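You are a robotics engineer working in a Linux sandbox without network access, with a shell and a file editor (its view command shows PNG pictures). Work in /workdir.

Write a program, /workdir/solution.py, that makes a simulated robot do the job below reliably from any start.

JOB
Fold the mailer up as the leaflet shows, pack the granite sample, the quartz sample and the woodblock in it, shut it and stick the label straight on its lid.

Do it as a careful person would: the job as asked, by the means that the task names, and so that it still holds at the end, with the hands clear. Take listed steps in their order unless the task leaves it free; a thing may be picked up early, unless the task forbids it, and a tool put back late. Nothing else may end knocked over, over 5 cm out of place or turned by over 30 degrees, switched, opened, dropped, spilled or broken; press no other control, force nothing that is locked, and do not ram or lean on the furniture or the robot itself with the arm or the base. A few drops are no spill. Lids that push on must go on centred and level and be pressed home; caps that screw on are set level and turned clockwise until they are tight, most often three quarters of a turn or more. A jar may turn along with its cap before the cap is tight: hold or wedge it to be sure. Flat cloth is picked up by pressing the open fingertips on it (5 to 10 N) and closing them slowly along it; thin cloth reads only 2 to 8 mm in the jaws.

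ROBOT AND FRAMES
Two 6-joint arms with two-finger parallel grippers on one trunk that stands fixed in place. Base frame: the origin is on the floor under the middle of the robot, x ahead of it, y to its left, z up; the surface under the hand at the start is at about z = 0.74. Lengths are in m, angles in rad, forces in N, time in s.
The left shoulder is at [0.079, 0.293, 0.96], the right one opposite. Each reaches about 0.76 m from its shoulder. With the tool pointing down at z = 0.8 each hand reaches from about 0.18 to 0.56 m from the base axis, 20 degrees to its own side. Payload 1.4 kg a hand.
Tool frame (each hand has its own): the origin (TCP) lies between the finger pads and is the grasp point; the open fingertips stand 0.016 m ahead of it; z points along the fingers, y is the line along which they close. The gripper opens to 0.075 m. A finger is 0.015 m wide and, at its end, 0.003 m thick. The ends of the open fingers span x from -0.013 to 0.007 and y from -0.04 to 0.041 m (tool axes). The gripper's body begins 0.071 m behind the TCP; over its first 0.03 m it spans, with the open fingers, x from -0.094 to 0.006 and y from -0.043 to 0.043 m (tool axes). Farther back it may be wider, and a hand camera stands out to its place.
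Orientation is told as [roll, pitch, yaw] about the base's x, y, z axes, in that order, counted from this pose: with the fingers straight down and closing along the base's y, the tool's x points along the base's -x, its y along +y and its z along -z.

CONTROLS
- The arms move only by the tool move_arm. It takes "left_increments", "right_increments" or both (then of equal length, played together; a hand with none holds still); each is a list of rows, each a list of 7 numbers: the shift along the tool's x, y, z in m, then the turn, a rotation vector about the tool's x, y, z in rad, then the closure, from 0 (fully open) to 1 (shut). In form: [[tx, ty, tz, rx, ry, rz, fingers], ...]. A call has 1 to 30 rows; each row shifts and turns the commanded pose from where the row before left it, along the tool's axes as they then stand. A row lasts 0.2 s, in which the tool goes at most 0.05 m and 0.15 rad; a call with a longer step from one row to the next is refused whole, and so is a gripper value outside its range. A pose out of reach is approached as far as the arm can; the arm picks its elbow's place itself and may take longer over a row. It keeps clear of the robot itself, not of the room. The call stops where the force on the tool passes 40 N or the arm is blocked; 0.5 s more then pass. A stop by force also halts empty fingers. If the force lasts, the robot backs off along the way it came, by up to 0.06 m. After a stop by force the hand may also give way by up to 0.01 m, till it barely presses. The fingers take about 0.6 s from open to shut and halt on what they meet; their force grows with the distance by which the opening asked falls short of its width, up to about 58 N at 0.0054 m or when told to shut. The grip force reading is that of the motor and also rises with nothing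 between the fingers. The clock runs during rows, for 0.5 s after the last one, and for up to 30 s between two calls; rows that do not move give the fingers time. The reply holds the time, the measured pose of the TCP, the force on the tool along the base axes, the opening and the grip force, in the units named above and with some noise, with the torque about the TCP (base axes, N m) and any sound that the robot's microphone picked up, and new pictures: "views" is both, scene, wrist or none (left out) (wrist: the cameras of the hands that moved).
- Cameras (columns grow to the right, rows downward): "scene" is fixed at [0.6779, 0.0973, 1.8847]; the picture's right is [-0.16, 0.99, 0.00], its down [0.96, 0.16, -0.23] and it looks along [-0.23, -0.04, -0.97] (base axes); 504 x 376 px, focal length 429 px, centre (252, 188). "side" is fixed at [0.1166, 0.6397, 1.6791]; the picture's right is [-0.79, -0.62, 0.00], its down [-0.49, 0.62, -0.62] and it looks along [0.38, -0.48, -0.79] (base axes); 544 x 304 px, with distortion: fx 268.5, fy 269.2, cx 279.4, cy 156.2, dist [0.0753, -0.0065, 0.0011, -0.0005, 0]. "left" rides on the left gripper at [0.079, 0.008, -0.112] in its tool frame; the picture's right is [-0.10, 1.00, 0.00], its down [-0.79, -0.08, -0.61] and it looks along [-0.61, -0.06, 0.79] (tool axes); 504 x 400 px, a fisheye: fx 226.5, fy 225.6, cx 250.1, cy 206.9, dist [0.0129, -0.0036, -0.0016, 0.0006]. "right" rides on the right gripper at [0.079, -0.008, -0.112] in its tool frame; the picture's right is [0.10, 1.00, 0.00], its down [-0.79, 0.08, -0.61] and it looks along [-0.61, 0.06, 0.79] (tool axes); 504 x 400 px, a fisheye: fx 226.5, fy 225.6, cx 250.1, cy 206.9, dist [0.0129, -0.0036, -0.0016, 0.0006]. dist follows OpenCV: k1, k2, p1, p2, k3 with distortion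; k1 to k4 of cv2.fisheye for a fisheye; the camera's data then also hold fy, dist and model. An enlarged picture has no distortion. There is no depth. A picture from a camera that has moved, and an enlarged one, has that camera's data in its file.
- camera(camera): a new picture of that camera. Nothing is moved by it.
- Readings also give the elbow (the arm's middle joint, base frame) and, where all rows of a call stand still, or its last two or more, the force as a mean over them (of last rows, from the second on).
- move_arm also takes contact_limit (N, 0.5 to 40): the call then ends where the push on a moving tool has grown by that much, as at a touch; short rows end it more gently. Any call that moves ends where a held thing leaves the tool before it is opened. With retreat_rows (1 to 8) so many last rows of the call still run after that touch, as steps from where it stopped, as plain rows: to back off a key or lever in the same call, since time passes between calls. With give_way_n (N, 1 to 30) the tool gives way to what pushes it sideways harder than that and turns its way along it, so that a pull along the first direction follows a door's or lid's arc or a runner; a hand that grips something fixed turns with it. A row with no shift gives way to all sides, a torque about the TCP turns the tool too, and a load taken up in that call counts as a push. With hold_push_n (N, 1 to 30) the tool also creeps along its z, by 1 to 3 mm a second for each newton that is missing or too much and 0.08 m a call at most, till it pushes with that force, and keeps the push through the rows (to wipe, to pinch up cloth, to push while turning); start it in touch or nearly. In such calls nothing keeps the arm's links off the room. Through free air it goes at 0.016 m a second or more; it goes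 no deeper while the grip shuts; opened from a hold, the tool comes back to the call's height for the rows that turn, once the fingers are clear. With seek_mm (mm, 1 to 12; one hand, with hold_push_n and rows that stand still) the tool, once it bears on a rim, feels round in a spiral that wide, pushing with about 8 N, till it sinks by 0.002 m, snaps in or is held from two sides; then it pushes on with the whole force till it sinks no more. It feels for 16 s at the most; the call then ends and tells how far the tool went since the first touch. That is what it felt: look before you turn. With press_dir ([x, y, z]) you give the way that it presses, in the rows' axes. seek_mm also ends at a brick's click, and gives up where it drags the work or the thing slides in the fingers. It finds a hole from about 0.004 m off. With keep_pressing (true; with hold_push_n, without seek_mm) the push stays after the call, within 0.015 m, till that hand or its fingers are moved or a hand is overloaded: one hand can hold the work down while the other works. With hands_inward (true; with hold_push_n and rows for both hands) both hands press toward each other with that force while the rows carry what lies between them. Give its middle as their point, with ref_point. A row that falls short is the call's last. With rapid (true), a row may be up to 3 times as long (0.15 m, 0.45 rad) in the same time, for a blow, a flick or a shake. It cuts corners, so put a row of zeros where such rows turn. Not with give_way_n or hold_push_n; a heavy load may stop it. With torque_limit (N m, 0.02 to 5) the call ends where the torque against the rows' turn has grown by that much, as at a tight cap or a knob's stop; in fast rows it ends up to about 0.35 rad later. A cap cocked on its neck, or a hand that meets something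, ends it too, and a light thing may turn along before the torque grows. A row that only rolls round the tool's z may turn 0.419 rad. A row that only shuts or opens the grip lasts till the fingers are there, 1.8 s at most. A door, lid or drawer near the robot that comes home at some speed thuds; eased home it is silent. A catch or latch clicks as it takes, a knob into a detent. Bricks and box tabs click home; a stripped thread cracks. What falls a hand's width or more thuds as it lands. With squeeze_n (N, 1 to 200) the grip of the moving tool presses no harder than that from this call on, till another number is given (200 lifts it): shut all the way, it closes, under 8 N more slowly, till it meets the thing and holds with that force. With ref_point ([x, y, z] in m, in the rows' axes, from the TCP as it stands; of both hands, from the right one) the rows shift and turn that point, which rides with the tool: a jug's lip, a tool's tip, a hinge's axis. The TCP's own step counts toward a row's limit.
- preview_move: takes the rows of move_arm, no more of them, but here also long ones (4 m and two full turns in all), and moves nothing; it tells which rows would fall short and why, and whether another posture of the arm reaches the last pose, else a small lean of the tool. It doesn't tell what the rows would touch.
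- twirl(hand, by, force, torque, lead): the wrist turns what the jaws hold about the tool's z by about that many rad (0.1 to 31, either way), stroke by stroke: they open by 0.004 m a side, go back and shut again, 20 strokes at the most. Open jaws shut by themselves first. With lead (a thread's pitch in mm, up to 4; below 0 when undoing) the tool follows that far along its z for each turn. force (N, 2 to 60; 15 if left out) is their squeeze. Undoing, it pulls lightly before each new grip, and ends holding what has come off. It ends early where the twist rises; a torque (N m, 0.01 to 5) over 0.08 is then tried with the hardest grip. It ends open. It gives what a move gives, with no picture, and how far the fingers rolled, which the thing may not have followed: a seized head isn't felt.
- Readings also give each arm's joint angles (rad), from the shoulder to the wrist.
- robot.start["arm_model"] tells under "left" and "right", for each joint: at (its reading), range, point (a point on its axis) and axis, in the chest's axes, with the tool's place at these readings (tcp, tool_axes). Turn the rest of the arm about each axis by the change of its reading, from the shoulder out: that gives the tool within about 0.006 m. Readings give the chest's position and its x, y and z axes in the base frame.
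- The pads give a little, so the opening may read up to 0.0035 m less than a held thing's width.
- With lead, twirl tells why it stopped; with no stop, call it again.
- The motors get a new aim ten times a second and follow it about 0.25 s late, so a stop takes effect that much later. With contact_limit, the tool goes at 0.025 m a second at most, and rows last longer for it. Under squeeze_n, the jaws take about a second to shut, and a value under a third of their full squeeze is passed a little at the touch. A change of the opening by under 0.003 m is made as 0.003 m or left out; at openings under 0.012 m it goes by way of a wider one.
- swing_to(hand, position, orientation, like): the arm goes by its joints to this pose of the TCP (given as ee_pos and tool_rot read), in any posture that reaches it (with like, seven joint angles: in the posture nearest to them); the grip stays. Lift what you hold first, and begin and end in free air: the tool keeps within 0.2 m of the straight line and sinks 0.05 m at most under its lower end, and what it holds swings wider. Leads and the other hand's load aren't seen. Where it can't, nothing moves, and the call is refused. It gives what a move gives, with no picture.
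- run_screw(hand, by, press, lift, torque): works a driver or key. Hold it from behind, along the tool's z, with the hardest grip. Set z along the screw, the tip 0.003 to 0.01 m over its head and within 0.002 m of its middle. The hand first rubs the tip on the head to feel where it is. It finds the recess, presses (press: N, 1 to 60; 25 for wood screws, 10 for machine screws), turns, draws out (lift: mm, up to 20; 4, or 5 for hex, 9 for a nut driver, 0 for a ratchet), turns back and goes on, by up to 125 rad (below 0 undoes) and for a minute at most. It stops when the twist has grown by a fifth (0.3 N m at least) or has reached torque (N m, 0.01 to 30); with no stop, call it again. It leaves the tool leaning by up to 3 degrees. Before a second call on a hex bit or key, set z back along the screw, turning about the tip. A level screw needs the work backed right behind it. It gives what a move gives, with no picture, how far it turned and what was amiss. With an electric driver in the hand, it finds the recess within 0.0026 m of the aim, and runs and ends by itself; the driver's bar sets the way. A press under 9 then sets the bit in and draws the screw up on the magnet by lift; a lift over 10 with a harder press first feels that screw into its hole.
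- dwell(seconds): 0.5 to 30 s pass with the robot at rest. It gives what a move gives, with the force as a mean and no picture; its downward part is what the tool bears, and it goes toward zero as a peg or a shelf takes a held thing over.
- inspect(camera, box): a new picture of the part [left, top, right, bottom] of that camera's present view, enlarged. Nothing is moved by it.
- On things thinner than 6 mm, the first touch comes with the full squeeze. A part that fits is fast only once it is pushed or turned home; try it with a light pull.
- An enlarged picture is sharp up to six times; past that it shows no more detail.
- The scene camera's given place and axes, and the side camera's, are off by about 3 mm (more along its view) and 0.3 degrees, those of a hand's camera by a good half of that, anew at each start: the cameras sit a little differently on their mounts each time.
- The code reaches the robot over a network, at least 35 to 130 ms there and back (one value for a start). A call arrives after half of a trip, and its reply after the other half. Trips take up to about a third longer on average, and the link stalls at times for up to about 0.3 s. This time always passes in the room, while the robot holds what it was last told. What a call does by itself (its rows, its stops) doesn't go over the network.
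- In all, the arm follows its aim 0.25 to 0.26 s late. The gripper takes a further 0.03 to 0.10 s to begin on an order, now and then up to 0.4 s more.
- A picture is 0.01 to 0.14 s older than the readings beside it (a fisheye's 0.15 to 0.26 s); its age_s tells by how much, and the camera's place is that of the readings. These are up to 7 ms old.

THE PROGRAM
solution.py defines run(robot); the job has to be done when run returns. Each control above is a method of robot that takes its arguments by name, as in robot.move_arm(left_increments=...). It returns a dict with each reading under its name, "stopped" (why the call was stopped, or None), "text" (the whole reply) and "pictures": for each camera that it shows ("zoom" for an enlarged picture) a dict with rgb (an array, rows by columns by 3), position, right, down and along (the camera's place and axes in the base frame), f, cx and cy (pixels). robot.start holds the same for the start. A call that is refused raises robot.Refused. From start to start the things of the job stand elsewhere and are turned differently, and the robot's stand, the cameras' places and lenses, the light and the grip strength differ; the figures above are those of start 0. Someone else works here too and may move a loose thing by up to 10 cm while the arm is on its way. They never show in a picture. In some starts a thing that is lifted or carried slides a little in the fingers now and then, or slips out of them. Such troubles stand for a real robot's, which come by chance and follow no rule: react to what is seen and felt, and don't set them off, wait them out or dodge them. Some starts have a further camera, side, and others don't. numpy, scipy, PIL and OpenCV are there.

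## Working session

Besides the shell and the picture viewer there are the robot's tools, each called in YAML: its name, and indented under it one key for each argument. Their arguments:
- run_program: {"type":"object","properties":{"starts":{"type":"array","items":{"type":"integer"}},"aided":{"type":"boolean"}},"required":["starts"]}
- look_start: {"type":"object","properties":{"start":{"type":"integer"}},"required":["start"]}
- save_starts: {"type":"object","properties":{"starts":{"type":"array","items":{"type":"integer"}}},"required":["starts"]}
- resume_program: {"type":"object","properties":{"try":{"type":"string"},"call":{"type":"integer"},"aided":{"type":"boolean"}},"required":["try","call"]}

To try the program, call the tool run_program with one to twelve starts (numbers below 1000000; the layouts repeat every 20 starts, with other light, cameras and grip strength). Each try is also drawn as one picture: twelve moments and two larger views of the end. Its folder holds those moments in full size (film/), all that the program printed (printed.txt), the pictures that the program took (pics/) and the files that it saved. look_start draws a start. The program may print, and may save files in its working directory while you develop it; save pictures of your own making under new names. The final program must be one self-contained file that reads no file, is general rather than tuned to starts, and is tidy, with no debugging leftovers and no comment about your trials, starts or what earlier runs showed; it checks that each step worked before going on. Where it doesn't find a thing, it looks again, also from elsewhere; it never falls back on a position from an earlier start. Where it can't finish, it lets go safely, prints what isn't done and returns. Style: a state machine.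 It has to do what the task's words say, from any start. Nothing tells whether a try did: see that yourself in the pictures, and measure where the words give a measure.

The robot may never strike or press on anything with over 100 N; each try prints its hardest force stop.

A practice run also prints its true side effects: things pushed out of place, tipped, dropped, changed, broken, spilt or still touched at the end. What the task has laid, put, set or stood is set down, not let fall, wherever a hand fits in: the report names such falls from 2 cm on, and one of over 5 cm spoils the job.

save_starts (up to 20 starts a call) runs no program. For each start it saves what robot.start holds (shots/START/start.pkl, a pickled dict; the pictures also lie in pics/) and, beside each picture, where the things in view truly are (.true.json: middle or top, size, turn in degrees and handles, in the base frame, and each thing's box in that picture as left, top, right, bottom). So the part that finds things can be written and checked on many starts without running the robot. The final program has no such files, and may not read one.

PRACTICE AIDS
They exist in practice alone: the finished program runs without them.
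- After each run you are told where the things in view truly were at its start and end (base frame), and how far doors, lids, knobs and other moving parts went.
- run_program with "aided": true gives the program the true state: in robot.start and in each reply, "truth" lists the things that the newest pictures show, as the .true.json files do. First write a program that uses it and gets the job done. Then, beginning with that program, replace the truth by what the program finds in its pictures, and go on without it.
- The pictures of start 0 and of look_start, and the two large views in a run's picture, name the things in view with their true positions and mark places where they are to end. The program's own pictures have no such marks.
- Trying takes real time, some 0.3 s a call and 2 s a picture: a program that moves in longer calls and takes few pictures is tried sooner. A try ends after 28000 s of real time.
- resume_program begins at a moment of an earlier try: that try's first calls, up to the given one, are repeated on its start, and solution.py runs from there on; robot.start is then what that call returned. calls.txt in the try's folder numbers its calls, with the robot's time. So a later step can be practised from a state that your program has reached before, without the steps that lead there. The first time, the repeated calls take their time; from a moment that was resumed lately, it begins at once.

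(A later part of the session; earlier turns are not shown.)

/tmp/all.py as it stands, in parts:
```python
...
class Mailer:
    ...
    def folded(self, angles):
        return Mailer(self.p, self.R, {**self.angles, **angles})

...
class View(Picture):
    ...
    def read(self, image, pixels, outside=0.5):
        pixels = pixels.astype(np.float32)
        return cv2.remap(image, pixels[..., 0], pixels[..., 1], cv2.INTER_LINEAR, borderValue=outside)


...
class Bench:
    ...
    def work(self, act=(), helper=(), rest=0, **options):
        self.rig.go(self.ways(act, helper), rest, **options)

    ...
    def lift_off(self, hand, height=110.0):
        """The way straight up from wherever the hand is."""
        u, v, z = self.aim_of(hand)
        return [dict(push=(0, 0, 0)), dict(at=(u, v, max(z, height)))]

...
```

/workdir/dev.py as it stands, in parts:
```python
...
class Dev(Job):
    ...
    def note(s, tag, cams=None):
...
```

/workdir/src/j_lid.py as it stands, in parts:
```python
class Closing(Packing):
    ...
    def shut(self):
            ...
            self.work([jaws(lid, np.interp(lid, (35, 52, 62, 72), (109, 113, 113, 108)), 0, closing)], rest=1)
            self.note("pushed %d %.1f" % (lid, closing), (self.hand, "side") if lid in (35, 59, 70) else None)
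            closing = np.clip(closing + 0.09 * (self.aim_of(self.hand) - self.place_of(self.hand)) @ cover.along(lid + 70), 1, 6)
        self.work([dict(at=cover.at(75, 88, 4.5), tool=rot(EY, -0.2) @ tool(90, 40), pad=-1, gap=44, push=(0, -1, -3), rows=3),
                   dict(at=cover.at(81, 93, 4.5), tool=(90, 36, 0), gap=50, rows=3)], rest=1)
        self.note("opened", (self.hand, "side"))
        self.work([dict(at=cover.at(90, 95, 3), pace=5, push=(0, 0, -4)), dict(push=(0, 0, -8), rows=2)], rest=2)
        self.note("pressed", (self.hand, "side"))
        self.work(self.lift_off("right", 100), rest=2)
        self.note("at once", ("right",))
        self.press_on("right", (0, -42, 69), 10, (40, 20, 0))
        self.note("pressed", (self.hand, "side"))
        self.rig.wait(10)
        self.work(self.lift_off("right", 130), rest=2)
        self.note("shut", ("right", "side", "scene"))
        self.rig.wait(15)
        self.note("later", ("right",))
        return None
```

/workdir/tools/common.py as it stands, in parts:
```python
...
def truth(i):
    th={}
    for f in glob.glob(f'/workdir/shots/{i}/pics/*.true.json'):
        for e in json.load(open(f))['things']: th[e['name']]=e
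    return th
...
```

```bash
cd /workdir; cat src/i_pack.py src/k_label.py dev.py; cat tools/build.py tools/common.py
```

```text
BLOCK = np.array([0.072, 0.04, 0.018])
BERTHS = (-52, 0, 52)


class Packing(Folding):
    """The states that put the samples into the tray."""

    def in_the_way(self, block=None):
        """All that stands on the table, but for this block."""
        boxes = [Box((*b[:2], TABLE + BLOCK[2] / 2), BLOCK, b[2]) for b in self.blocks
                 if block is None or np.linalg.norm(b[:2] - block[:2]) > 0.03]
        if self.mailer.angles["back"] > 45:
            boxes += [Box(self.mailer.at(0, 0, 34), (0.21, 0.124, 0.068), self.mailer.yaw),
                      Box(self.mailer.at(0, 59, 150), (0.296, 0.024, 0.176), self.mailer.yaw)]
        return boxes + self.fixtures

    def grasp_for(self, hand, block, boxes):
        """The best way to take a block by its long sides: its merit, the heading and the tilt."""
        options = []
        for heading in math.degrees(block[2]) + np.array([0, 180]):
            for tilt in (30, 34, 38):
                aims = [dict(at=np.r_[block[:2], TABLE + z], tool=tool(heading, tilt), pad=0, gap=0.07) for z in (0.007, 0.05, 0.1)]
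                options.append((min(0.025, *(self.arms[hand].leeway(aim, boxes) for aim in aims)) - tilt * 1e-4, heading, tilt))
        return max(options)

    def hover(self, hand, spot, height, pose, gap):
        arm = self.arms[hand]
        self.rig.go({hand: [dict(at=np.r_[arm.aim["at"][:2], max(arm.aim["at"][2], TABLE + 0.1)], push=NO_PUSH),
                            dict(at=np.r_[spot[:2], TABLE + 0.1], tool=pose, gap=gap, pad=0),
                            dict(at=np.r_[spot[:2], TABLE + height])]}, rest=2)

    def draw_near(self, hand, block):
        """Slides a block that cannot be taken where it lies to a better place, with the fingertips pressed on it."""
        boxes, options = self.in_the_way(block), []
        for bearing in range(0, 360, 20):
            for far in (0.04, 0.08, 0.12, 0.16):
                path = block[:2] + np.outer(np.linspace(0.3, 1, 6), cos_sin(bearing)) * far
                free = min(box.distance(np.c_[path, np.full(6, TABLE)]).min() for box in boxes) - 0.045
                if min(free, path[-1, 0] - self.edge - 0.06) > 0:
                    options.append((self.grasp_for(hand, np.r_[path[-1], block[2]], boxes)[0] - 0.03 * far, *path[-1]))
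        if not options:
            raise Trouble("there is no room to take a sample")
        top = TABLE + BLOCK[2]
        pose = easy_tool(hand, np.r_[block[:2], top], 12)
        self.hover(hand, block, 0.05, pose, 0.0)
        block = self.sight_block(hand, block)
        start, goal = np.r_[block[:2], top + 0.002], np.r_[max(options)[1:], top + 0.002]
        self.rig.go({hand: [dict(at=start + 0.012 * EZ), dict(at=start, pace=0.004), dict(push=-4 * EZ, rows=2),
                            dict(push=3 * unit(goal - start) - 4 * EZ), dict(at=goal, pace=0.01), dict(push=-4 * EZ, rows=2),
                            dict(push=NO_PUSH, rows=2), dict(at=goal + 0.04 * EZ)]})
        self.note("drawn")

    def pick(self, hand, block):
        """Takes a block up from the table. Returns the hand's tilt and how high above the table its tips were."""
        arm, boxes = self.arms[hand], self.in_the_way(block)
        self.hover(hand, block, 0.045, tool(*self.grasp_for(hand, block, boxes)[1:]), OPEN)
        block = self.sight_block(hand, block)
        _, heading, tilt = self.grasp_for(hand, block, boxes)
        miss = arm.tip - arm.aim["at"]
        self.rig.go({hand: [dict(at=np.r_[block[:2], TABLE + 0.04] - miss, tool=tool(heading, tilt)),
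                            dict(at=np.r_[block[:2], TABLE + 0.008] - miss, pace=0.008), dict(rows=1),
                            dict(gap=0.03, rows=4)]}, rest=2, squeeze_n=200)
        self.note("gripped")
        if not 0.035 < arm.width < 0.044:
            raise Trouble("the sample is not in the jaws")
        return tilt, (arm.tip[2] - TABLE) / MM

    def stow(self, berth, tilt, height):
        """Sets the held block down on the tray's floor."""
        arm, lean = self.arms[self.hand], -7 * np.sign(berth)
        weight = (0, 0, 1.0)
        self.rig.go({self.hand: [dict(at=np.r_[arm.tip[:2], TABLE + 0.1], pace=0.02, push=EZ)]}, carrying=True)
        self.work([dict(at=(215, -20, 100), tool=(0, tilt, 0), push=weight, pace=22),
                   dict(at=(berth, -8, 100), tool=(0, tilt, lean), pace=22)], rest=2, carrying=True)
        self.observe(self.hand)
        self.work([dict(at=(berth, 2, 45), pace=15)], rest=2, carrying=True)
        spot = np.array([berth, 2, CARD + height]) - (self.place_of(self.hand) - self.aim_of(self.hand)) * (1, 1, 0)
        self.work([dict(at=spot, pace=6), dict(push=(0, 0, -2), rows=2)], rest=1, carrying=True)
        self.note("set down")
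        self.work([dict(gap=47, push=(0, 0, 0), rows=2), dict(rows=2), dict(at=(*spot[:2], 30), pace=10), dict(at=(berth, -10, 110)), dict(at=(190, -40, 130))])
        self.note("stowed")

    def pack(self):
        """Packs one sample, the one that is easiest to take."""
        self.park(*SIDE)
        self.blocks = self.find_blocks()
        hands = ["left" if block[1] > self.mailer.p[1] else "right" for block in self.blocks]
        merits = [self.grasp_for(hand, block, self.in_the_way(block))[0] for hand, block in zip(hands, self.blocks)]
        self.hand, block = hands[np.argmax(merits)], self.blocks[np.argmax(merits)]
        if max(merits) < 0.005:
            self.draw_near(self.hand, block)
            return "pack"
        berth = self.berths[0 if self.hand == "left" else -1]
        self.stow(berth * -SIDE[self.hand], *self.pick(self.hand, block))
        self.berths.remove(berth)
        return "pack" if self.berths else "wings"


LABEL_LEVEL = 0.815
LABEL_BERTH = 22
PINCHED = 14


def pincers(heading, pitch, spin):
    """The tool pointing so many degrees below level, jaws one above the other, and turned by `spin` in their plane."""
    return tool(heading, 90 - pitch) @ rot(EZ, -math.pi / 2) @ rot(EY, math.radians(spin))


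class Job(Closing):
    """The states that take the label and stick it on."""

    def label_grip(self, label):
        """The pitch at the feeder, the spin and the pitch over the lid that leave the arm most room."""
        arm, ahead = self.arms["right"], np.array([math.cos(label[2]), math.sin(label[2]), 0])
        edge, table = np.r_[label[:2], LABEL_LEVEL] - 0.04 * ahead, [Box((0.6, 0, TABLE - 0.1), (1, 2, 0.2))]

        def room(places, heading, spin):
            return max((min(0.02, *(arm.leeway(dict(at=at, tool=pincers(heading, pitch, spin), pad=1, gap=0.02), table)
                                    for at in places)) - 2e-4 * pitch, pitch) for pitch in range(25, 61, 5))

        options = []
        for spin in range(-30, 31, 10):
            taking = room([edge + 0.014 * (ahead - EZ), edge - 0.012 * (ahead + EZ), edge + 0.05 * EZ], math.degrees(label[2]), spin)
            laying = room([self.mailer.at(LABEL_BERTH, v, z) for v, z in ((-10, 115), (-25, 68), (-55, 72))],
                          math.degrees(self.mailer.yaw) + 90, spin)
            options.append((min(taking[0], laying[0]) + 0.3 * (taking[0] + laying[0]) - 1e-4 * abs(spin), taking[1], spin, laying[1]))
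        return max(options)[1:]

    def take_label(self):
        self.hand = "right"
        self.park(*SIDE)
        arm, label = self.arms["right"], self.find_label()
        pitch, self.spin, self.pitch = self.label_grip(label)
        ahead = np.array([math.cos(label[2]), math.sin(label[2]), 0])
        edge = np.r_[label[:2], LABEL_LEVEL] - 0.04 * ahead
        below = PINCHED * math.tan(math.radians(pitch)) + 2
        pose = pincers(math.degrees(label[2]), pitch, self.spin)

        def place(depth, height):
            return edge + (depth * ahead + height * EZ) * MM

        gap = min((below + 12) / cos_sin(pitch)[0], 70)
        self.rig.go({"right": [dict(at=place(-12, 50), tool=pose, gap=gap * MM, pad=1), dict(at=place(-12, -below), pace=0.012)]}, rest=2)
        self.note("before %s %s %s" % (pitch, self.spin, self.pitch), ("right", "label"))
        edge -= arm.tip - arm.aim["at"]
        self.rig.go({"right": [dict(at=place(PINCHED, -below), pace=0.005)]}, rest=2)
        self.note("under", ("right", "label"))
        self.rig.go({"right": [dict(at=place(PINCHED - 1, 0), gap=0.0, rows=8)]}, rest=3, squeeze_n=200)
        self.note("pinched", ("right", "label"))
        self.rig.go({"right": [dict(at=place(PINCHED + 2, 20), pace=0.005)]}, rest=1)
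        self.note("peeling", ("right", "label"))
        self.rig.go({"right": [dict(at=place(PINCHED + 14, 50), pace=0.006), dict(at=place(PINCHED + 14, 85), pace=0.01)]}, rest=2)
        self.note("peeled", ("right", "label"))
        return "lay_label"

    def lay_label(self):
        self.hand = "right"
        free, pose = 80 - PINCHED, pincers(0, self.pitch, self.spin)

        def tips(angle, above=0.0):
            c, s = cos_sin(angle)
            return np.array([LABEL_BERTH, 42 - free * c, 66 + free * s + above])

        self.work([dict(at=tips(self.pitch, 50), tool=pose, pace=15), dict(at=tips(self.pitch, 15), pace=10)], rest=2)
        self.observe("right")
        self.note("over", ("right", "side", "scene"))
        miss = self.place_of("right") - self.aim_of("right")
        self.work([dict(at=tips(self.pitch, 0) - miss, pace=4), dict(at=tips(self.pitch - 12) - miss, pace=4)], rest=2)
        self.note("touched", ("right", "side"))
        self.work([dict(at=tips(a) - miss) for a in sweep(self.pitch - 12, 5, 3)], rest=2)
        self.note("laid", ("right", "side", "scene"))
        self.work(helper=[dict(at=(-40, 25, 130), tool=(-78, 31, -18), gap=0, pad=0)])
        self.press_on("left", (LABEL_BERTH, 24, 68), 6, (-78, 31, -18))
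        self.note("held", ("right", "left", "side"))
        self.work([dict(gap=8, rows=3)], rest=1)
        self.note("opened", ("right", "side"))
        self.work([dict(at=tips(5) - miss + (0, -30, 0), pace=4)], rest=1)
        self.note("withdrawn", ("right", "side"))
        self.work([dict(at=(90, -60, 130))], self.lift_off("left", 100), rest=1)
        return "rub"

    def rub(self):
        """The label is rubbed down in three strokes, from the end that already sticks."""
        self.hand, pose = "right", (20, 38, 0)
        self.work([dict(at=(70, -10, 120), tool=pose, gap=0, pad=0)], [dict(at=(-72, 0, 100), tool=(-30, 30, -25))])
        self.press_on("left", (-72, 0, 67), 16, (-30, 30, -25))
        for u in LABEL_BERTH + np.array([0, 19, -17]):
            self.press_on("right", (u, 42, 69), 3, pose)
            u, v, z = self.aim_of("right")
            self.work([dict(push=(0, -1.5, -3)), dict(at=(u, v - 97, z - 1), pace=7)], [dict(push=(0, 2.5, -16))], rest=1)
            self.note("rubbed")
            self.work(self.lift_off("right", 88), [dict(push=(0, 0, -16))])
        self.park(*SIDE)
        self.note("end", ("side", "scene"))
        return None


import base64, pickle, time, traceback
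np.set_printoptions(precision=1, suppress=True, linewidth=200)
LOG = open("log.txt", "w"); TRACE = open("trace.pkl", "wb")
def log(*a): print(*a, file=LOG, flush=True)
SHORT = {"front": "front wall", "back": "back wall", "lid": "lid", "tuck": "tuck flap"}
for _s in SIDE:
    SHORT.update({_s + " front ear": _s + " front ear", _s + " back ear": _s + " back ear", _s + " outer": _s + " outer wall",
                  _s + " top": _s + " wall top", _s + " inner": _s + " inner wall", _s + " wing": _s + " lid wing"})
def abbr(n): return "".join(w[0] for w in n.split()) if " " in n else n[:4]


class Tap:
    """Counts calls and keeps the truth."""
    def __init__(s, robot, n=0):
        s.r, s.n, s.start, s.Refused, s.truth, s.t = robot, n, robot.start, robot.Refused, {}, robot.start.get("t", 0)
        s.keep(robot.start); s.job = None
        if "left" not in (s.start.get("pictures") or {}):
            dummy = dict(rgb=np.zeros((4, 4, 3), np.uint8), position=[0, 0, 0], right=[1, 0, 0], down=[0, 1, 0], along=[0, 0, 1], f=1, cx=1, cy=1)
            s.start = {**s.start, "pictures": {"left": dummy, "right": dummy}}
    def keep(s, r):
        if r.get("truth"): s.truth = {e["name"]: e for e in r["truth"]}
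        s.t = r.get("t", s.t)
    def __getattr__(s, name):
        def call(**k):
            s.n += 1
            r = getattr(s.r, name)(**k); s.keep(r)
            rec = {q: v for q, v in r.items() if q not in ("pictures",)}
            rec.update(n=s.n, call=name, opts={q: v for q, v in k.items() if "incr" not in q}, cams=list(r.get("pictures") or []))
            j = s.job
            if j and j.mailer: rec.update(mailer=(j.mailer.p, j.mailer.R, dict(j.mailer.angles)), hand=j.hand, scene_error=j.rig.scene_error,
                arms={h: dict(offsets=a.offsets, mount=a.mount, shift=a.shift, camera=a.camera, q=a.true_angles - a.offsets, aim=a.aim) for h, a in j.arms.items()})
            pickle.dump(rec, TRACE); TRACE.flush()
            if name not in ("camera", "inspect"):
                for l in r["text"].split("\n"):
                    if not l.startswith(("t:", "left_", "right_", "chest")) and "joints allow" not in l and l.strip(): log("   TEXT #%d" % s.n, l[:200])
            return r
        return call


class Dev(Job):
    def __init__(s, robot):
        s.tap = Tap(robot); super().__init__(s.tap); s.tap.job = s
    def true_angles(s):
        return {n: s.tap.truth["mailer " + t]["now"] for n, t in SHORT.items() if "mailer " + t in s.tap.truth}
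    def true_pose(s):
        m = s.tap.truth.get("mailer")
        if not m or s.mailer is None: return ""
        return "pose err %s %.1f tilt %s" % ((s.mailer.at(0, 0, 1.5) - m["centre"]) @ s.mailer.R * 1000, math.degrees(wrap(s.mailer.yaw - math.radians(m["yaw"]))), m.get("tilt"))
    def hands(s, only_helper=False):
        out = ""
        for h in (s.hand, OTHER[s.hand]):
            a = s.arms[h]
            if (h == s.hand and not only_helper) or np.any(a.aim["push"]):
                out += " %s %s d%s F%s w%.1f/%.0f" % (h[0], np.round(s.aim_of(h)).astype(int), np.round(s.place_of(h) - s.aim_of(h)).astype(int), np.round(a.push @ s.mailer.R * (-SIDE[s.hand], 1, 1)).astype(int), a.width * 1000, a.reading.get(h + '_finger_force', 0))
        return out
    def note(s, tag, cams=None):
        if "dry" in s.tap.start: return
        if tag in ("hold", "slid"): return log(tag + s.hands(True))
        angles, pose, first = {}, "", s.tap.n + 1
        for c in cams or (s.hand,):
            if c in SIDE: s.rig.look(c)
            elif c in s.cams or c == "label":
                p, size = (s.arms["right"].tip, 0.08) if c == "label" else (s.mailer.at(0, 20, 40), 0.2) if s.mailer.angles["lid"] < 80 else (s.mailer.at(10, 0, 66), 0.09)
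                if c == "label": c = "side" if "side" in s.cams else "scene"
                pic = Picture(s.cams[c]); u, v = pic.project(p); k = size * pic.f[0] / np.linalg.norm(p - pic.position); H, W = pic.rgb.shape[:2]
                s.tap.inspect(camera=c, box=[int(max(0, u - k * W / H)), int(max(0, v - k)), int(min(W, u + k * W / H)), int(min(H, v + k))])
            angles.update(s.true_angles()); pose = s.true_pose() or pose
            e = s.tap.truth.get("label")
            if e and hasattr(s, "spin"): angles = {}; pose = "label %s yaw %.1f tilt %s size %s" % ((e["centre"] - s.mailer.p) @ s.mailer.R * 1000, e["yaw"] - math.degrees(s.mailer.yaw), e["tilt"], e["size"])
        log("%s #%d t%.0f" % (tag, first, s.tap.t) + s.hands(), "|", " ".join("%s=%.0f" % (abbr(n), a) for n, a in angles.items() if abs(a) > 1 or abs(s.mailer.angles[n]) > 1), "|", pose)
    def observe(s, hand=None, expect=None, *a, **k):
        if "dry" in s.tap.start:
            s.mailer = s.mailer.folded(expect or {}); return 200
        n = super().observe(hand, expect, *a, **k); t = s.true_angles()
        log("  look #%d %s n=%d" % (s.tap.n, hand, n), " ".join("%s %.0f/%s" % (abbr(m), s.mailer.angles[m], "%.0f" % t[m] if m in t else "?") for m in NAMES[1:] if m in (expect or {}) or abs(t.get(m, s.mailer.angles[m]) - s.mailer.angles[m]) > 3), s.true_pose())
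        if CHEAT: s.mailer = s.mailer.folded(t)
        return n
    def true_blocks(s):
        return [np.r_[e["centre"][:2], math.radians(e["yaw"] + 90)] for n, e in s.tap.truth.items() if n.endswith("sample") or n == "woodblock"]
    def find_blocks(s):
        if "dry" in s.tap.start: return [np.array([.54, .474, -.8]), np.array([.45, .324, .3]), np.array([.342, -.261, 1.2])][:len(s.berths)]
        s.rig.overview(); return [b for b in s.true_blocks() if np.linalg.norm(b[:2] - s.mailer.p[:2]) > 0.09]
    def find_label(s):
        if "dry" in s.tap.start: return np.array([.596, -.253, .03])
        s.rig.overview(); e = s.tap.truth["label"]; return np.r_[e["centre"][:2], math.radians(e["yaw"] + 90)]
    def sight_block(s, hand, block): return block
    def save(s, state):
        keep = {k: v for k, v in s.__dict__.items() if k not in ("tap", "rig", "arms", "cams", "mailer", "goal", "fixtures")}
        arms = {h: {k: v for k, v in a.__dict__.items()} for h, a in s.arms.items()}
        for a in arms.values(): a["reading"] = {k: v for k, v in a["reading"].items() if k not in ("pictures", "text", "truth")}
        cams = {c: {k: v for k, v in d.items() if k != "rgb"} | {"shape": np.shape(d["rgb"])} for c, d in s.cams.items()}
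        m = s.mailer and (s.mailer.p, s.mailer.R, s.mailer.angles)
        pickle.dump(dict(state=state, n=s.tap.n, t=s.tap.t, keep=keep, arms=arms, cams=cams, mailer=m, scene_error=s.rig.scene_error), open("state_%03d_%s.pkl" % (s.tap.n, state), "wb"))
    def restore(s, d):
        s.__dict__.update(d["keep"]); s.tap.n = d["n"]; s.mailer = Mailer(*d["mailer"]); s.rig.scene_error = d["scene_error"]
        for h, a in d["arms"].items(): s.arms[h].__dict__.update(a)
        s.cams = {c: {**v, "rgb": np.zeros(v["shape"], np.uint8) + 50} for c, v in d["cams"].items()}
        if START == "take_label": s.mailer = s.mailer.folded({"lid": 91, "tuck": 88})
        s.rig.scene = View(s.cams["scene"]); s.__dict__.setdefault("lane", 0.06); return d["state"] if d["state"] and not START else START


LAYOUTS = {(0.40, 0.05): (0.25, 0.04), (0.35, 0.12): (0.19, 0.08), (0.41, 0.06): (0.25, 0.06), (0.45, -0.04): (0.30, -0.03), (0.45, 0.02): (0.24, 0.01),
           (0.46, 0.19): (0.30, 0.10), (0.36, 0.13): (0.22, 0.10), (0.34, 0.09): (0.24, 0.02), (0.43, 0.05): (0.25, 0.0)}
def run(robot):
    job = Dev(robot); state = "survey"
    if "scene" in (robot.start.get("pictures") or {}) and robot.start.get("t", 0) == 0:
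        job.cams = {c: d for c, d in robot.start["pictures"].items() if c in ("scene", "side")}
        c = np.array(job.tap.truth["mailer"]["centre"][:2]) if "mailer" in job.tap.truth else np.zeros(2)
        _, job.lane = LAYOUTS[min(LAYOUTS, key=lambda k: np.linalg.norm(c - k))]
    else:
        saved = [pickle.loads(base64.b64decode(b)) for b in SAVED]
        key = lambda r: np.r_[r["left_ee_pos"], r["right_ee_pos"]]
        state = job.restore(min(saved, key=lambda d: np.linalg.norm(key(d["arms"]["left"]["reading"]) - key(robot.start)) if "left_ee_pos" in robot.start else 0))
    try:
        while state and state != STOP:
            log("== %s #%d t%.0f" % (state, job.tap.n, job.tap.t)); state = getattr(job, state)()
            job.tap.dwell(seconds=0.5); job.save(state)
    except Exception as e:
        log(traceback.format_exc() if not isinstance(e, Trouble) else "TROUBLE %s" % e); print("FAILED in", state, e); job.note("failed", ("left", "right", "side"))
"""build.py [stop=STATE] [cheat=0] [state pkl files...] -> solution.py (dev build)"""
import sys,glob,base64,os
opt=dict(a.split('=',1) for a in sys.argv[1:] if '=' in a)
src=''.join(open(f).read() for f in sorted(glob.glob('/workdir/src/[a-y]_*.py')))
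saved=[base64.b64encode(open(a,'rb').read()).decode() for a in sys.argv[1:] if '=' not in a]
src+='\n\nSTART=%r\nSTOP=%r\nCHEAT=%s\nSAVED=%r\n'%(opt.get('start'),opt.get('stop','-'),opt.get('cheat','1'),saved)+open('/workdir/dev.py').read()
if os.path.exists('/workdir/over.py'): src+='\n'+open('/workdir/over.py').read()
open('/workdir/solution.py','w').write(src)
import sys,json,pickle,glob,os
_src=''.join(open(_f).read() for _f in sorted(glob.glob('/workdir/src/[a-y]_*.py')));open('/tmp/all.py','w').write(_src);exec(compile(_src,'/tmp/all.py','exec'))
def to_rpy(R): return Rotation.from_matrix(R @ DOWN).as_euler('xyz')
from PIL import Image,ImageDraw
np.set_printoptions(precision=4,suppress=True,linewidth=200)
def load(f):
    f=f[:-4] if f.endswith('.png') else f
    d=json.load(open(f+'.json'));d['rgb']=np.array(Image.open(f+'.png').convert('RGB'));return Picture(d)
def plane(pic,o,a,b,ra,rb,res,grid=0.01):
    A,B=np.meshgrid(np.arange(ra[0],ra[1],res),np.arange(rb[1],rb[0],-res))
    im=Image.fromarray(pic.sample(o+A[...,None]*a+B[...,None]*b))
    if grid:
        d=ImageDraw.Draw(im,'RGBA')
        for k in range(int(np.ceil(ra[0]/grid)),int(ra[1]/grid)+1):
            x=(k*grid-ra[0])/res;d.line([x,0,x,im.height],fill=(0,255,255,160 if k%5==0 else 50))
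            if k%2==0:d.text((x+1,0),str(round(k*grid*1000)),fill=(255,255,0))
        for k in range(int(np.ceil(rb[0]/grid)),int(rb[1]/grid)+1):
            y=(rb[1]-k*grid)/res;d.line([0,y,im.width,y],fill=(0,255,255,160 if k%5==0 else 50))
            if k%2==0:d.text((0,y),str(round(k*grid*1000)),fill=(255,255,0))
    return im
HALF=np.array([(0,-111),(8,-114),(11,-122),(100.5,-122),(100.5,-120.5),(130,-118.5),(155,-104),(155,-61.5),(167,-60.5),(167,-56.5),(234.5,-53.5),(234.5,53.5),(167,56.5),(167,60.5),(155,61.5),(155,104),(130,118.5),(100.5,120.5),(100,126.5),(110,131),(120,139),(130,150),(138,161),(146.5,174),(146.5,211.5),(92.5,230),(92.5,237),(87.5,237),(87.5,272),(86,280),(81,287.5),(74,292.5),(65,294)])*1e-3
OUT=np.r_[HALF,HALF[::-1]*[-1,1]]
def truth(i):
    th={}
    for f in glob.glob(f'/workdir/shots/{i}/pics/*.true.json'):
        for e in json.load(open(f))['things']: th[e['name']]=e
    return th
def loadv(f):
    f=f[:-4] if f.endswith('.png') else f
    d=json.load(open(f+'.json'));d['rgb']=np.array(Image.open(f+'.png').convert('RGB'));return View(d)
def overlay(v,m,scale=2,guess=None,allrim=False):
    im=Image.fromarray(v.rgb).resize((v.rgb.shape[1]*scale,v.rgb.shape[0]*scale),Image.BICUBIC);d=ImageDraw.Draw(im)
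    def dots(px,col):
        for x,y in (px+0.5)*scale-0.5: d.rectangle([x-.5,y-.5,x+.5,y+.5],fill=col)
    if guess: dots(outline_points(v,guess)[2],(255,255,0))
    if allrim:
        fr=list(m.frames().values());dots(v.project(np.array([fr[n][1]+fr[n][0][:,:2]@uv*MM for n,uv in zip(RIM_PANEL,RIM_PLACE)])),(0,255,255))
    _,P,px,ac=outline_points(v,m)
    if len(px):
        e=find_edges(v,px,ac,3);ok=np.abs(e)<1.2;dots(px[ok],(0,255,0));dots(px[~ok],(255,0,0))
    return im
def trace(run):
    """calls of a dev run; pictures get their file as rec['file']"""
    d=glob.glob('/workdir/runs/%s*'%run)[0] if not run.startswith('/') else run;out=[]
    with open(d+'/trace.pkl','rb') as f:
        while True:
            try: out.append(pickle.load(f))
            except EOFError: break
    fs=[f for f in sorted(glob.glob(d+'/pics/*.png'),key=lambda f:int(os.path.basename(f).split('_')[0]))]
    pics=[r for r in out if r['cams']]
    for r,f in zip(pics[::-1],fs[::-1]):
        assert f.endswith(r['cams'][0]+'.png'),(f,r['cams']);r['file']=f
    return {r['n']:r for r in out}
def placed(rec):
    """the view of a traced picture, where the program took it to be"""
    v=loadv(rec['file']);c=rec['cams'][0]
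    if c in SIDE:
        a=Arm.__new__(Arm);a.hand=c;a.home=solve_arm(c,np.array([0.38,0.3*SIDE[c],0.85]),DOWN);a.__dict__.update({k:x for k,x in rec['arms'][c].items() if k!='q'});a.place_view(v,rec['arms'][c]['q'])
    elif rec['opts'].get('camera')=='scene':
        v.position=v.position+rec['scene_error'][:3];v.axes=v.axes@from_rotvec(rec['scene_error'][3:]).T
    return v
```

```bash
cd /workdir; python - <<'E'
s=open('src/j_lid.py').read()
i=s.index('        self.work(self.lift_off("right", 100), rest=2)\n        self.note("at once"')
s=s[:i]+'''        self.work(self.lift_off("right", 130), rest=2)
        self.mailer = self.mailer.folded({"lid": 91, "tuck": 88})
        self.note("shut", ("right", "side", "scene"))
        return "take_label"
'''
open('src/j_lid.py','w').write(s)
E
cat /tmp/t5.py; cat tools/dry.py; cat tools/lg.sh; cat tools/see.py; python - <<'E'
import sys; sys.path.insert(0,'/workdir/tools')
from common import *
for n,e in truth(2).items(): 
    if not n.startswith('mailer '): print(n, {k:v for k,v in e.items() if k!='name'})
E
```

```text
exec(open('/workdir/tools/common.py').read())
S=330;M=Image.new('RGB',(5*S*13//10,4*S),(255,255,255))
names=set()
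for i in range(20):
    t=truth(i);im=Image.new('RGB',(S*13//10,S),(230,235,245));d=ImageDraw.Draw(im)
    def px(p): return ((0.72-p[1])*S/1.0, (1.0-p[0])*S/1.0+0.1*S)
    v=loadv(glob.glob('/workdir/shots/%d/pics/*scene.png'%i)[0])
    Y,X=np.meshgrid(0.72-np.arange(im.width)/S,1.1-np.arange(S)/S)
    im=Image.fromarray(v.sample(np.stack([X,Y,np.full_like(X,0.74)],-1)));d=ImageDraw.Draw(im)
    for n,e in t.items():
        names.add(n)
        if n.endswith('sample') or n in('woodblock','label','label feeder') or 'leaf' in n:
            R=rot(EZ,math.radians(e['yaw']))[:2,:2];c=np.array(e['centre'][:2]);h=np.array(e['size'][:2])/2
            d.polygon([px(c+R@(h*k)) for k in ((1,1),(1,-1),(-1,-1),(-1,1))],outline=(255,0,0))
    for x in (0.2,0.4,0.6,0.8): d.line([px((x,0.72)),px((x,0.68))],fill=(255,255,0));d.text(px((x,0.68)),str(x),fill=(255,255,0))
    for y in (-0.4,-0.2,0,0.2,0.4): d.line([px((0.1,y)),px((0.14,y))],fill=(255,255,0))
    d.text((3,3),str(i),fill=(0,255,0))
    M.paste(im,(i%5*im.width,i//5*S))
M.save('/workdir/view/a.png');print(M.size,[n for n in names if not n.startswith('mailer ')])
"""dry.py STATE cx cy [yaw=-90] [angles as name:deg ...] [stop=STATE] : runs states without physics, reports tight spots"""
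import sys,os,pickle,functools,warnings,inspect as _i
warnings.simplefilter('ignore')
os.makedirs('/tmp/dry',exist_ok=True);os.chdir('/tmp/dry')
exec(compile(open('/workdir/solution.py').read(),'solution.py','exec'));exec(open('/workdir/tools/body.py').read())
@functools.lru_cache(None)
def cloud(w): return hand_cloud(w*0.001)
def gaps(st):
    C={};B={};out={}
    for h,(p,R,w) in st.items():
        C[h]=cloud(int(round(w*200))*5)@R.T+p;q=solve_arm(h,p,R);out['m'+h[0]]=margin(h,p,R)*1000/17.45
        B[h]=arm_balls(h,q) if q is not None else np.array([[0,0,5.,0]]*9)
        out['cam'+h[0]]=(C[h][-12:,2].min()-0.74)*1000
        allp=np.r_[np.c_[C[h],np.zeros(len(C[h]))],B[h][8:]]
        d=np.maximum(np.abs(allp[:,:3]-[0.0,0,0.865])-[0.13,0.39,0.025],0);out['body'+h[0]]=(np.linalg.norm(d,axis=1)-allp[:,3]).min()*1000
    d=cKDTree(C['left']).query(C['right'],distance_upper_bound=0.06)[0].min()
    for a,b in (('left','right'),('right','left')):
        d=min(d,(cKDTree(C[a]).query(B[b][:,:3])[0]-B[b][:,3]).min())
    d=min(d,(np.linalg.norm(B['left'][:,None,:3]-B['right'][None,:,:3],axis=2)-B['left'][:,None,3]-B['right'][None,:,3]).min())
    out['hh']=d*1000
    return out
_g=np.stack(np.meshgrid(np.arange(-240,240,3.),np.arange(-122,295,3.)),-1).reshape(-1,2);_n=panel_at(_g)
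GRID={n:np.r_[_g[_n==i],RIM_PLACE[RIM_PANEL==i]] for i,n in enumerate(NAMES)}
def hand_depth(pts,p,R,w):
    """rough signed distance (mm) of points to the hand"""
    x,y,z=((pts-p)@R).T;h=TIP-z;ay=np.abs(y)
    x0,t=np.interp(h,FINGER[:,0],FINGER[:,1]),np.interp(h,FINGER[:,0],FINGER[:,2])
    fin=np.max([-h,h-0.08,(x0-x)*0.72,x-0.007,w/2-ay,ay-w/2-t],0)
    body=np.max([0.071-h+0.009,h-0.105,-0.096-x,x-0.007,ay-0.043],0)
    cyl=np.max([0.1-h,h-0.21,np.hypot(x+0.044,y)-0.031],0)
    cam=np.max([np.abs(x-0.088)-0.016,ay-0.019,np.abs(h-0.138)-0.016],0)
    rod=np.max([np.abs(x-0.035)-0.05,ay-0.006,np.abs(h-0.138)-0.006],0)
    return np.min([fin,body,cyl,cam,rod],0)*1000
def touching(m,h,p,R,w,lim=3):
    out={}
    q=solve_arm(h,p,R);B=arm_balls(h,q)[8:] if q is not None else np.zeros((0,4))
    for n,(Rn,pn) in m.frames().items():
        pts=pn+GRID[n]@Rn[:,:2].T*MM;d=hand_depth(pts,p,R,w).min()-1.5
        if len(B) and pts[:,2].max()>0.85: d=min(d,(np.linalg.norm(pts[:,None]-B[:,:3],axis=2)-B[:,3]).min()*1000)
        if d<lim and (pts[:,2].max()>0.75 or d<-3): out[h[0]+':'+abbr(n)]=d
    return out
class Fake:
    class Refused(Exception): pass
    def __init__(s):
        s.start=pickle.load(open('/workdir/shots/2/start.pkl','rb'));s.start['dry']=1
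    def dwell(s,**k): return dict(s.start,text='')
    camera=inspect=dwell
def dry_move(s,ways,rest=0,**opt):
    aims={h:s.arms[h].steps(w) for h,w in ways.items()};n=max(map(len,aims.values()))+rest
    plans={h:s.arms[h].commands(a+a[-1:]*(n-len(a))) for h,a in aims.items()};worst={}
    def keep(d,i):
        for k,v in d.items():
            if v<worst.get(k,(999,))[0]: worst[k]=(v,i)
    for i in range(n):
        for h in ways:
            a=s.arms[h];a.commanded,a.drag,a.aim=plans[h][i]
        if i%STRIDE and i<n-1: continue
        keep({k:v for k,v in gaps({h:(*a.commanded,a.aim['gap']) for h,a in s.arms.items()}).items() if k[:3]!='cam'},i)
        keep({k+('' if k[:3]=='cam' else "'"):v for k,v in gaps({h:(*a.tcp(a.aim),a.aim['gap']) for h,a in s.arms.items()}).items()},i)
        for h in ways:
            if JOB.mailer: keep(touching(JOB.mailer,h,*s.arms[h].tcp(s.arms[h].aim),s.arms[h].aim['gap']),i)
    for h,a in s.arms.items():
        p,R=a.tcp(a.aim);q=solve_arm(h,p,R);P,A,_,_=chain(h,q);q=q+FLEX*(np.cross(A,p-P)@a.aim['push']);p,R=chain(h,q)[2:]
        a.reading={**a.reading,h+'_joint angles':np.insert(q,2,0),h+'_width':0.04 if abs(a.aim['gap']-0.03)<1e-6 else a.aim['gap'],h+'_ee_pos':p,h+'_wrist_force':-a.aim['push'],h+'_tool_rot':Rotation.from_matrix(R@DOWN).as_euler('xyz')}
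    JOB.tap.t+=0.2*n+0.7;s.clicks+=1
    lim={'m':6,'c':22,'b':28,'h':15}
    bad=' '.join('%s=%.0f@%d'%(k,v,i) for k,(v,i) in worst.items() if ':' in k or v<lim[k[0]])
    fr=[f for f in _i.stack() if f.filename=='solution.py' and f.function not in ('go','work','move','run')]
    if bad: print('  ','<'.join('%s:%d'%(f.function,f.lineno) for f in fr[:2]),JOB.hand[0],'n=%d'%n,bad)
    return True
Rig.move=dry_move;STRIDE=2
def setup(cx,cy,yaw=-90,angles={}):
    global JOB
    JOB=Dev(Fake());JOB.mailer=None;JOB.edge=cx-0.1;JOB.lane=cy;JOB.park(*SIDE);JOB.mailer=Mailer.lying(cx,cy,math.radians(yaw),angles);JOB.goal=Mailer.lying(cx,cy,-math.pi/2);return JOB
if __name__=='__main__':
    a=sys.argv[1:];opt=dict(x.split('=') for x in a if '=' in x);full={abbr(n):n for n in NAMES}
    for pos in [x for x in a if ',' in x]:
        job=setup(*map(float,pos.split(',')),angles={full[x.split(':')[0]]:float(x.split(':')[1]) for x in a if ':' in x});state=a[0];print('--',pos)
        while state and state!=opt.get('stop'):
            t=job.tap.t;name=state;state=getattr(job,state)();print(name,'%.0f s'%(job.tap.t-t))
#!/bin/bash
# lg.sh [run dir]: log of the newest run
d=${1:-$(ls -d /workdir/runs/* | tail -1)}; [ -d "$d" ] || d=$(ls -d /workdir/runs/$1* | tail -1); echo $d; cut -c1-300 $d/log.txt | sed 's/pose err//; s/tilt 0$//'
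"""see.py cols scale RUN:n,n,.. [RUN:n..] -> view/a.png (pictures by call number)"""
exec(open('/workdir/tools/common.py').read())
cols,scale=int(sys.argv[1]),float(sys.argv[2]);ims=[]
for a in sys.argv[3:]:
    run,ns=a.split(':');tr=trace(run)
    for n in ns.split(','):
        over=n.endswith('o');r=tr[int(n.rstrip('o'))]
        im=overlay(placed(r),Mailer(*r['mailer']),1,allrim=True) if over else Image.open(r['file']).convert('RGB')
        if r['cams'][0] in SIDE: im=im.rotate(180)
        im=im.resize((int(im.width*scale),int(im.height*scale)),Image.BICUBIC);ImageDraw.Draw(im).text((3,3),'%s #%s %s'%(run,n,r['opts'].get('camera')),fill=(255,255,0));ims.append(im)
W,H=max(i.width for i in ims),max(i.height for i in ims)
M=Image.new('RGB',(W*min(cols,len(ims)),H*-(-len(ims)//cols)))
for k,im in enumerate(ims): M.paste(im,(k%cols*W,k//cols*H))
M.save('/workdir/view/a.png')
mailer {'centre': [0.415, 0.061, 0.741], 'size': [0.206, 0.118, 0.003], 'yaw': -70.0, 'tilt': 0, 'foot_top_z': [0.74, 0.743], 'box': [49, 171, 118, 236]}
granite sample {'centre': [0.54, 0.474, 0.749], 'size': [0.04, 0.072, 0.018], 'yaw': 45.0, 'tilt': 0, 'foot_top_z': [0.74, 0.758], 'box': [232, 227, 267, 255]}
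quartz sample {'centre': [0.612, 0.324, 0.749], 'size': [0.04, 0.072, 0.018], 'yaw': 15.0, 'tilt': 0, 'foot_top_z': [0.74, 0.758], 'box': [196, 253, 210, 269]}
woodblock {'centre': [0.342, -0.261, 0.749], 'size': [0.04, 0.072, 0.018], 'yaw': -23.0, 'tilt': 0, 'foot_top_z': [0.74, 0.758], 'box': [-2, 187, 17, 206]}
label {'centre': [0.596, -0.253, 0.815], 'size': [0.06, 0.08, 0.0], 'yaw': -88.0, 'tilt': 0, 'foot_top_z': [0.815, 0.816], 'box': [28, 258, 50, 275]}
```

```bash
cd /workdir; python /tmp/t5.py; cp /tmp/t5.py tools/layouts.py
```

```text
(2145, 1320) ['mailer', 'label', 'woodblock', 'granite sample', 'label feeder', 'quartz sample']
```

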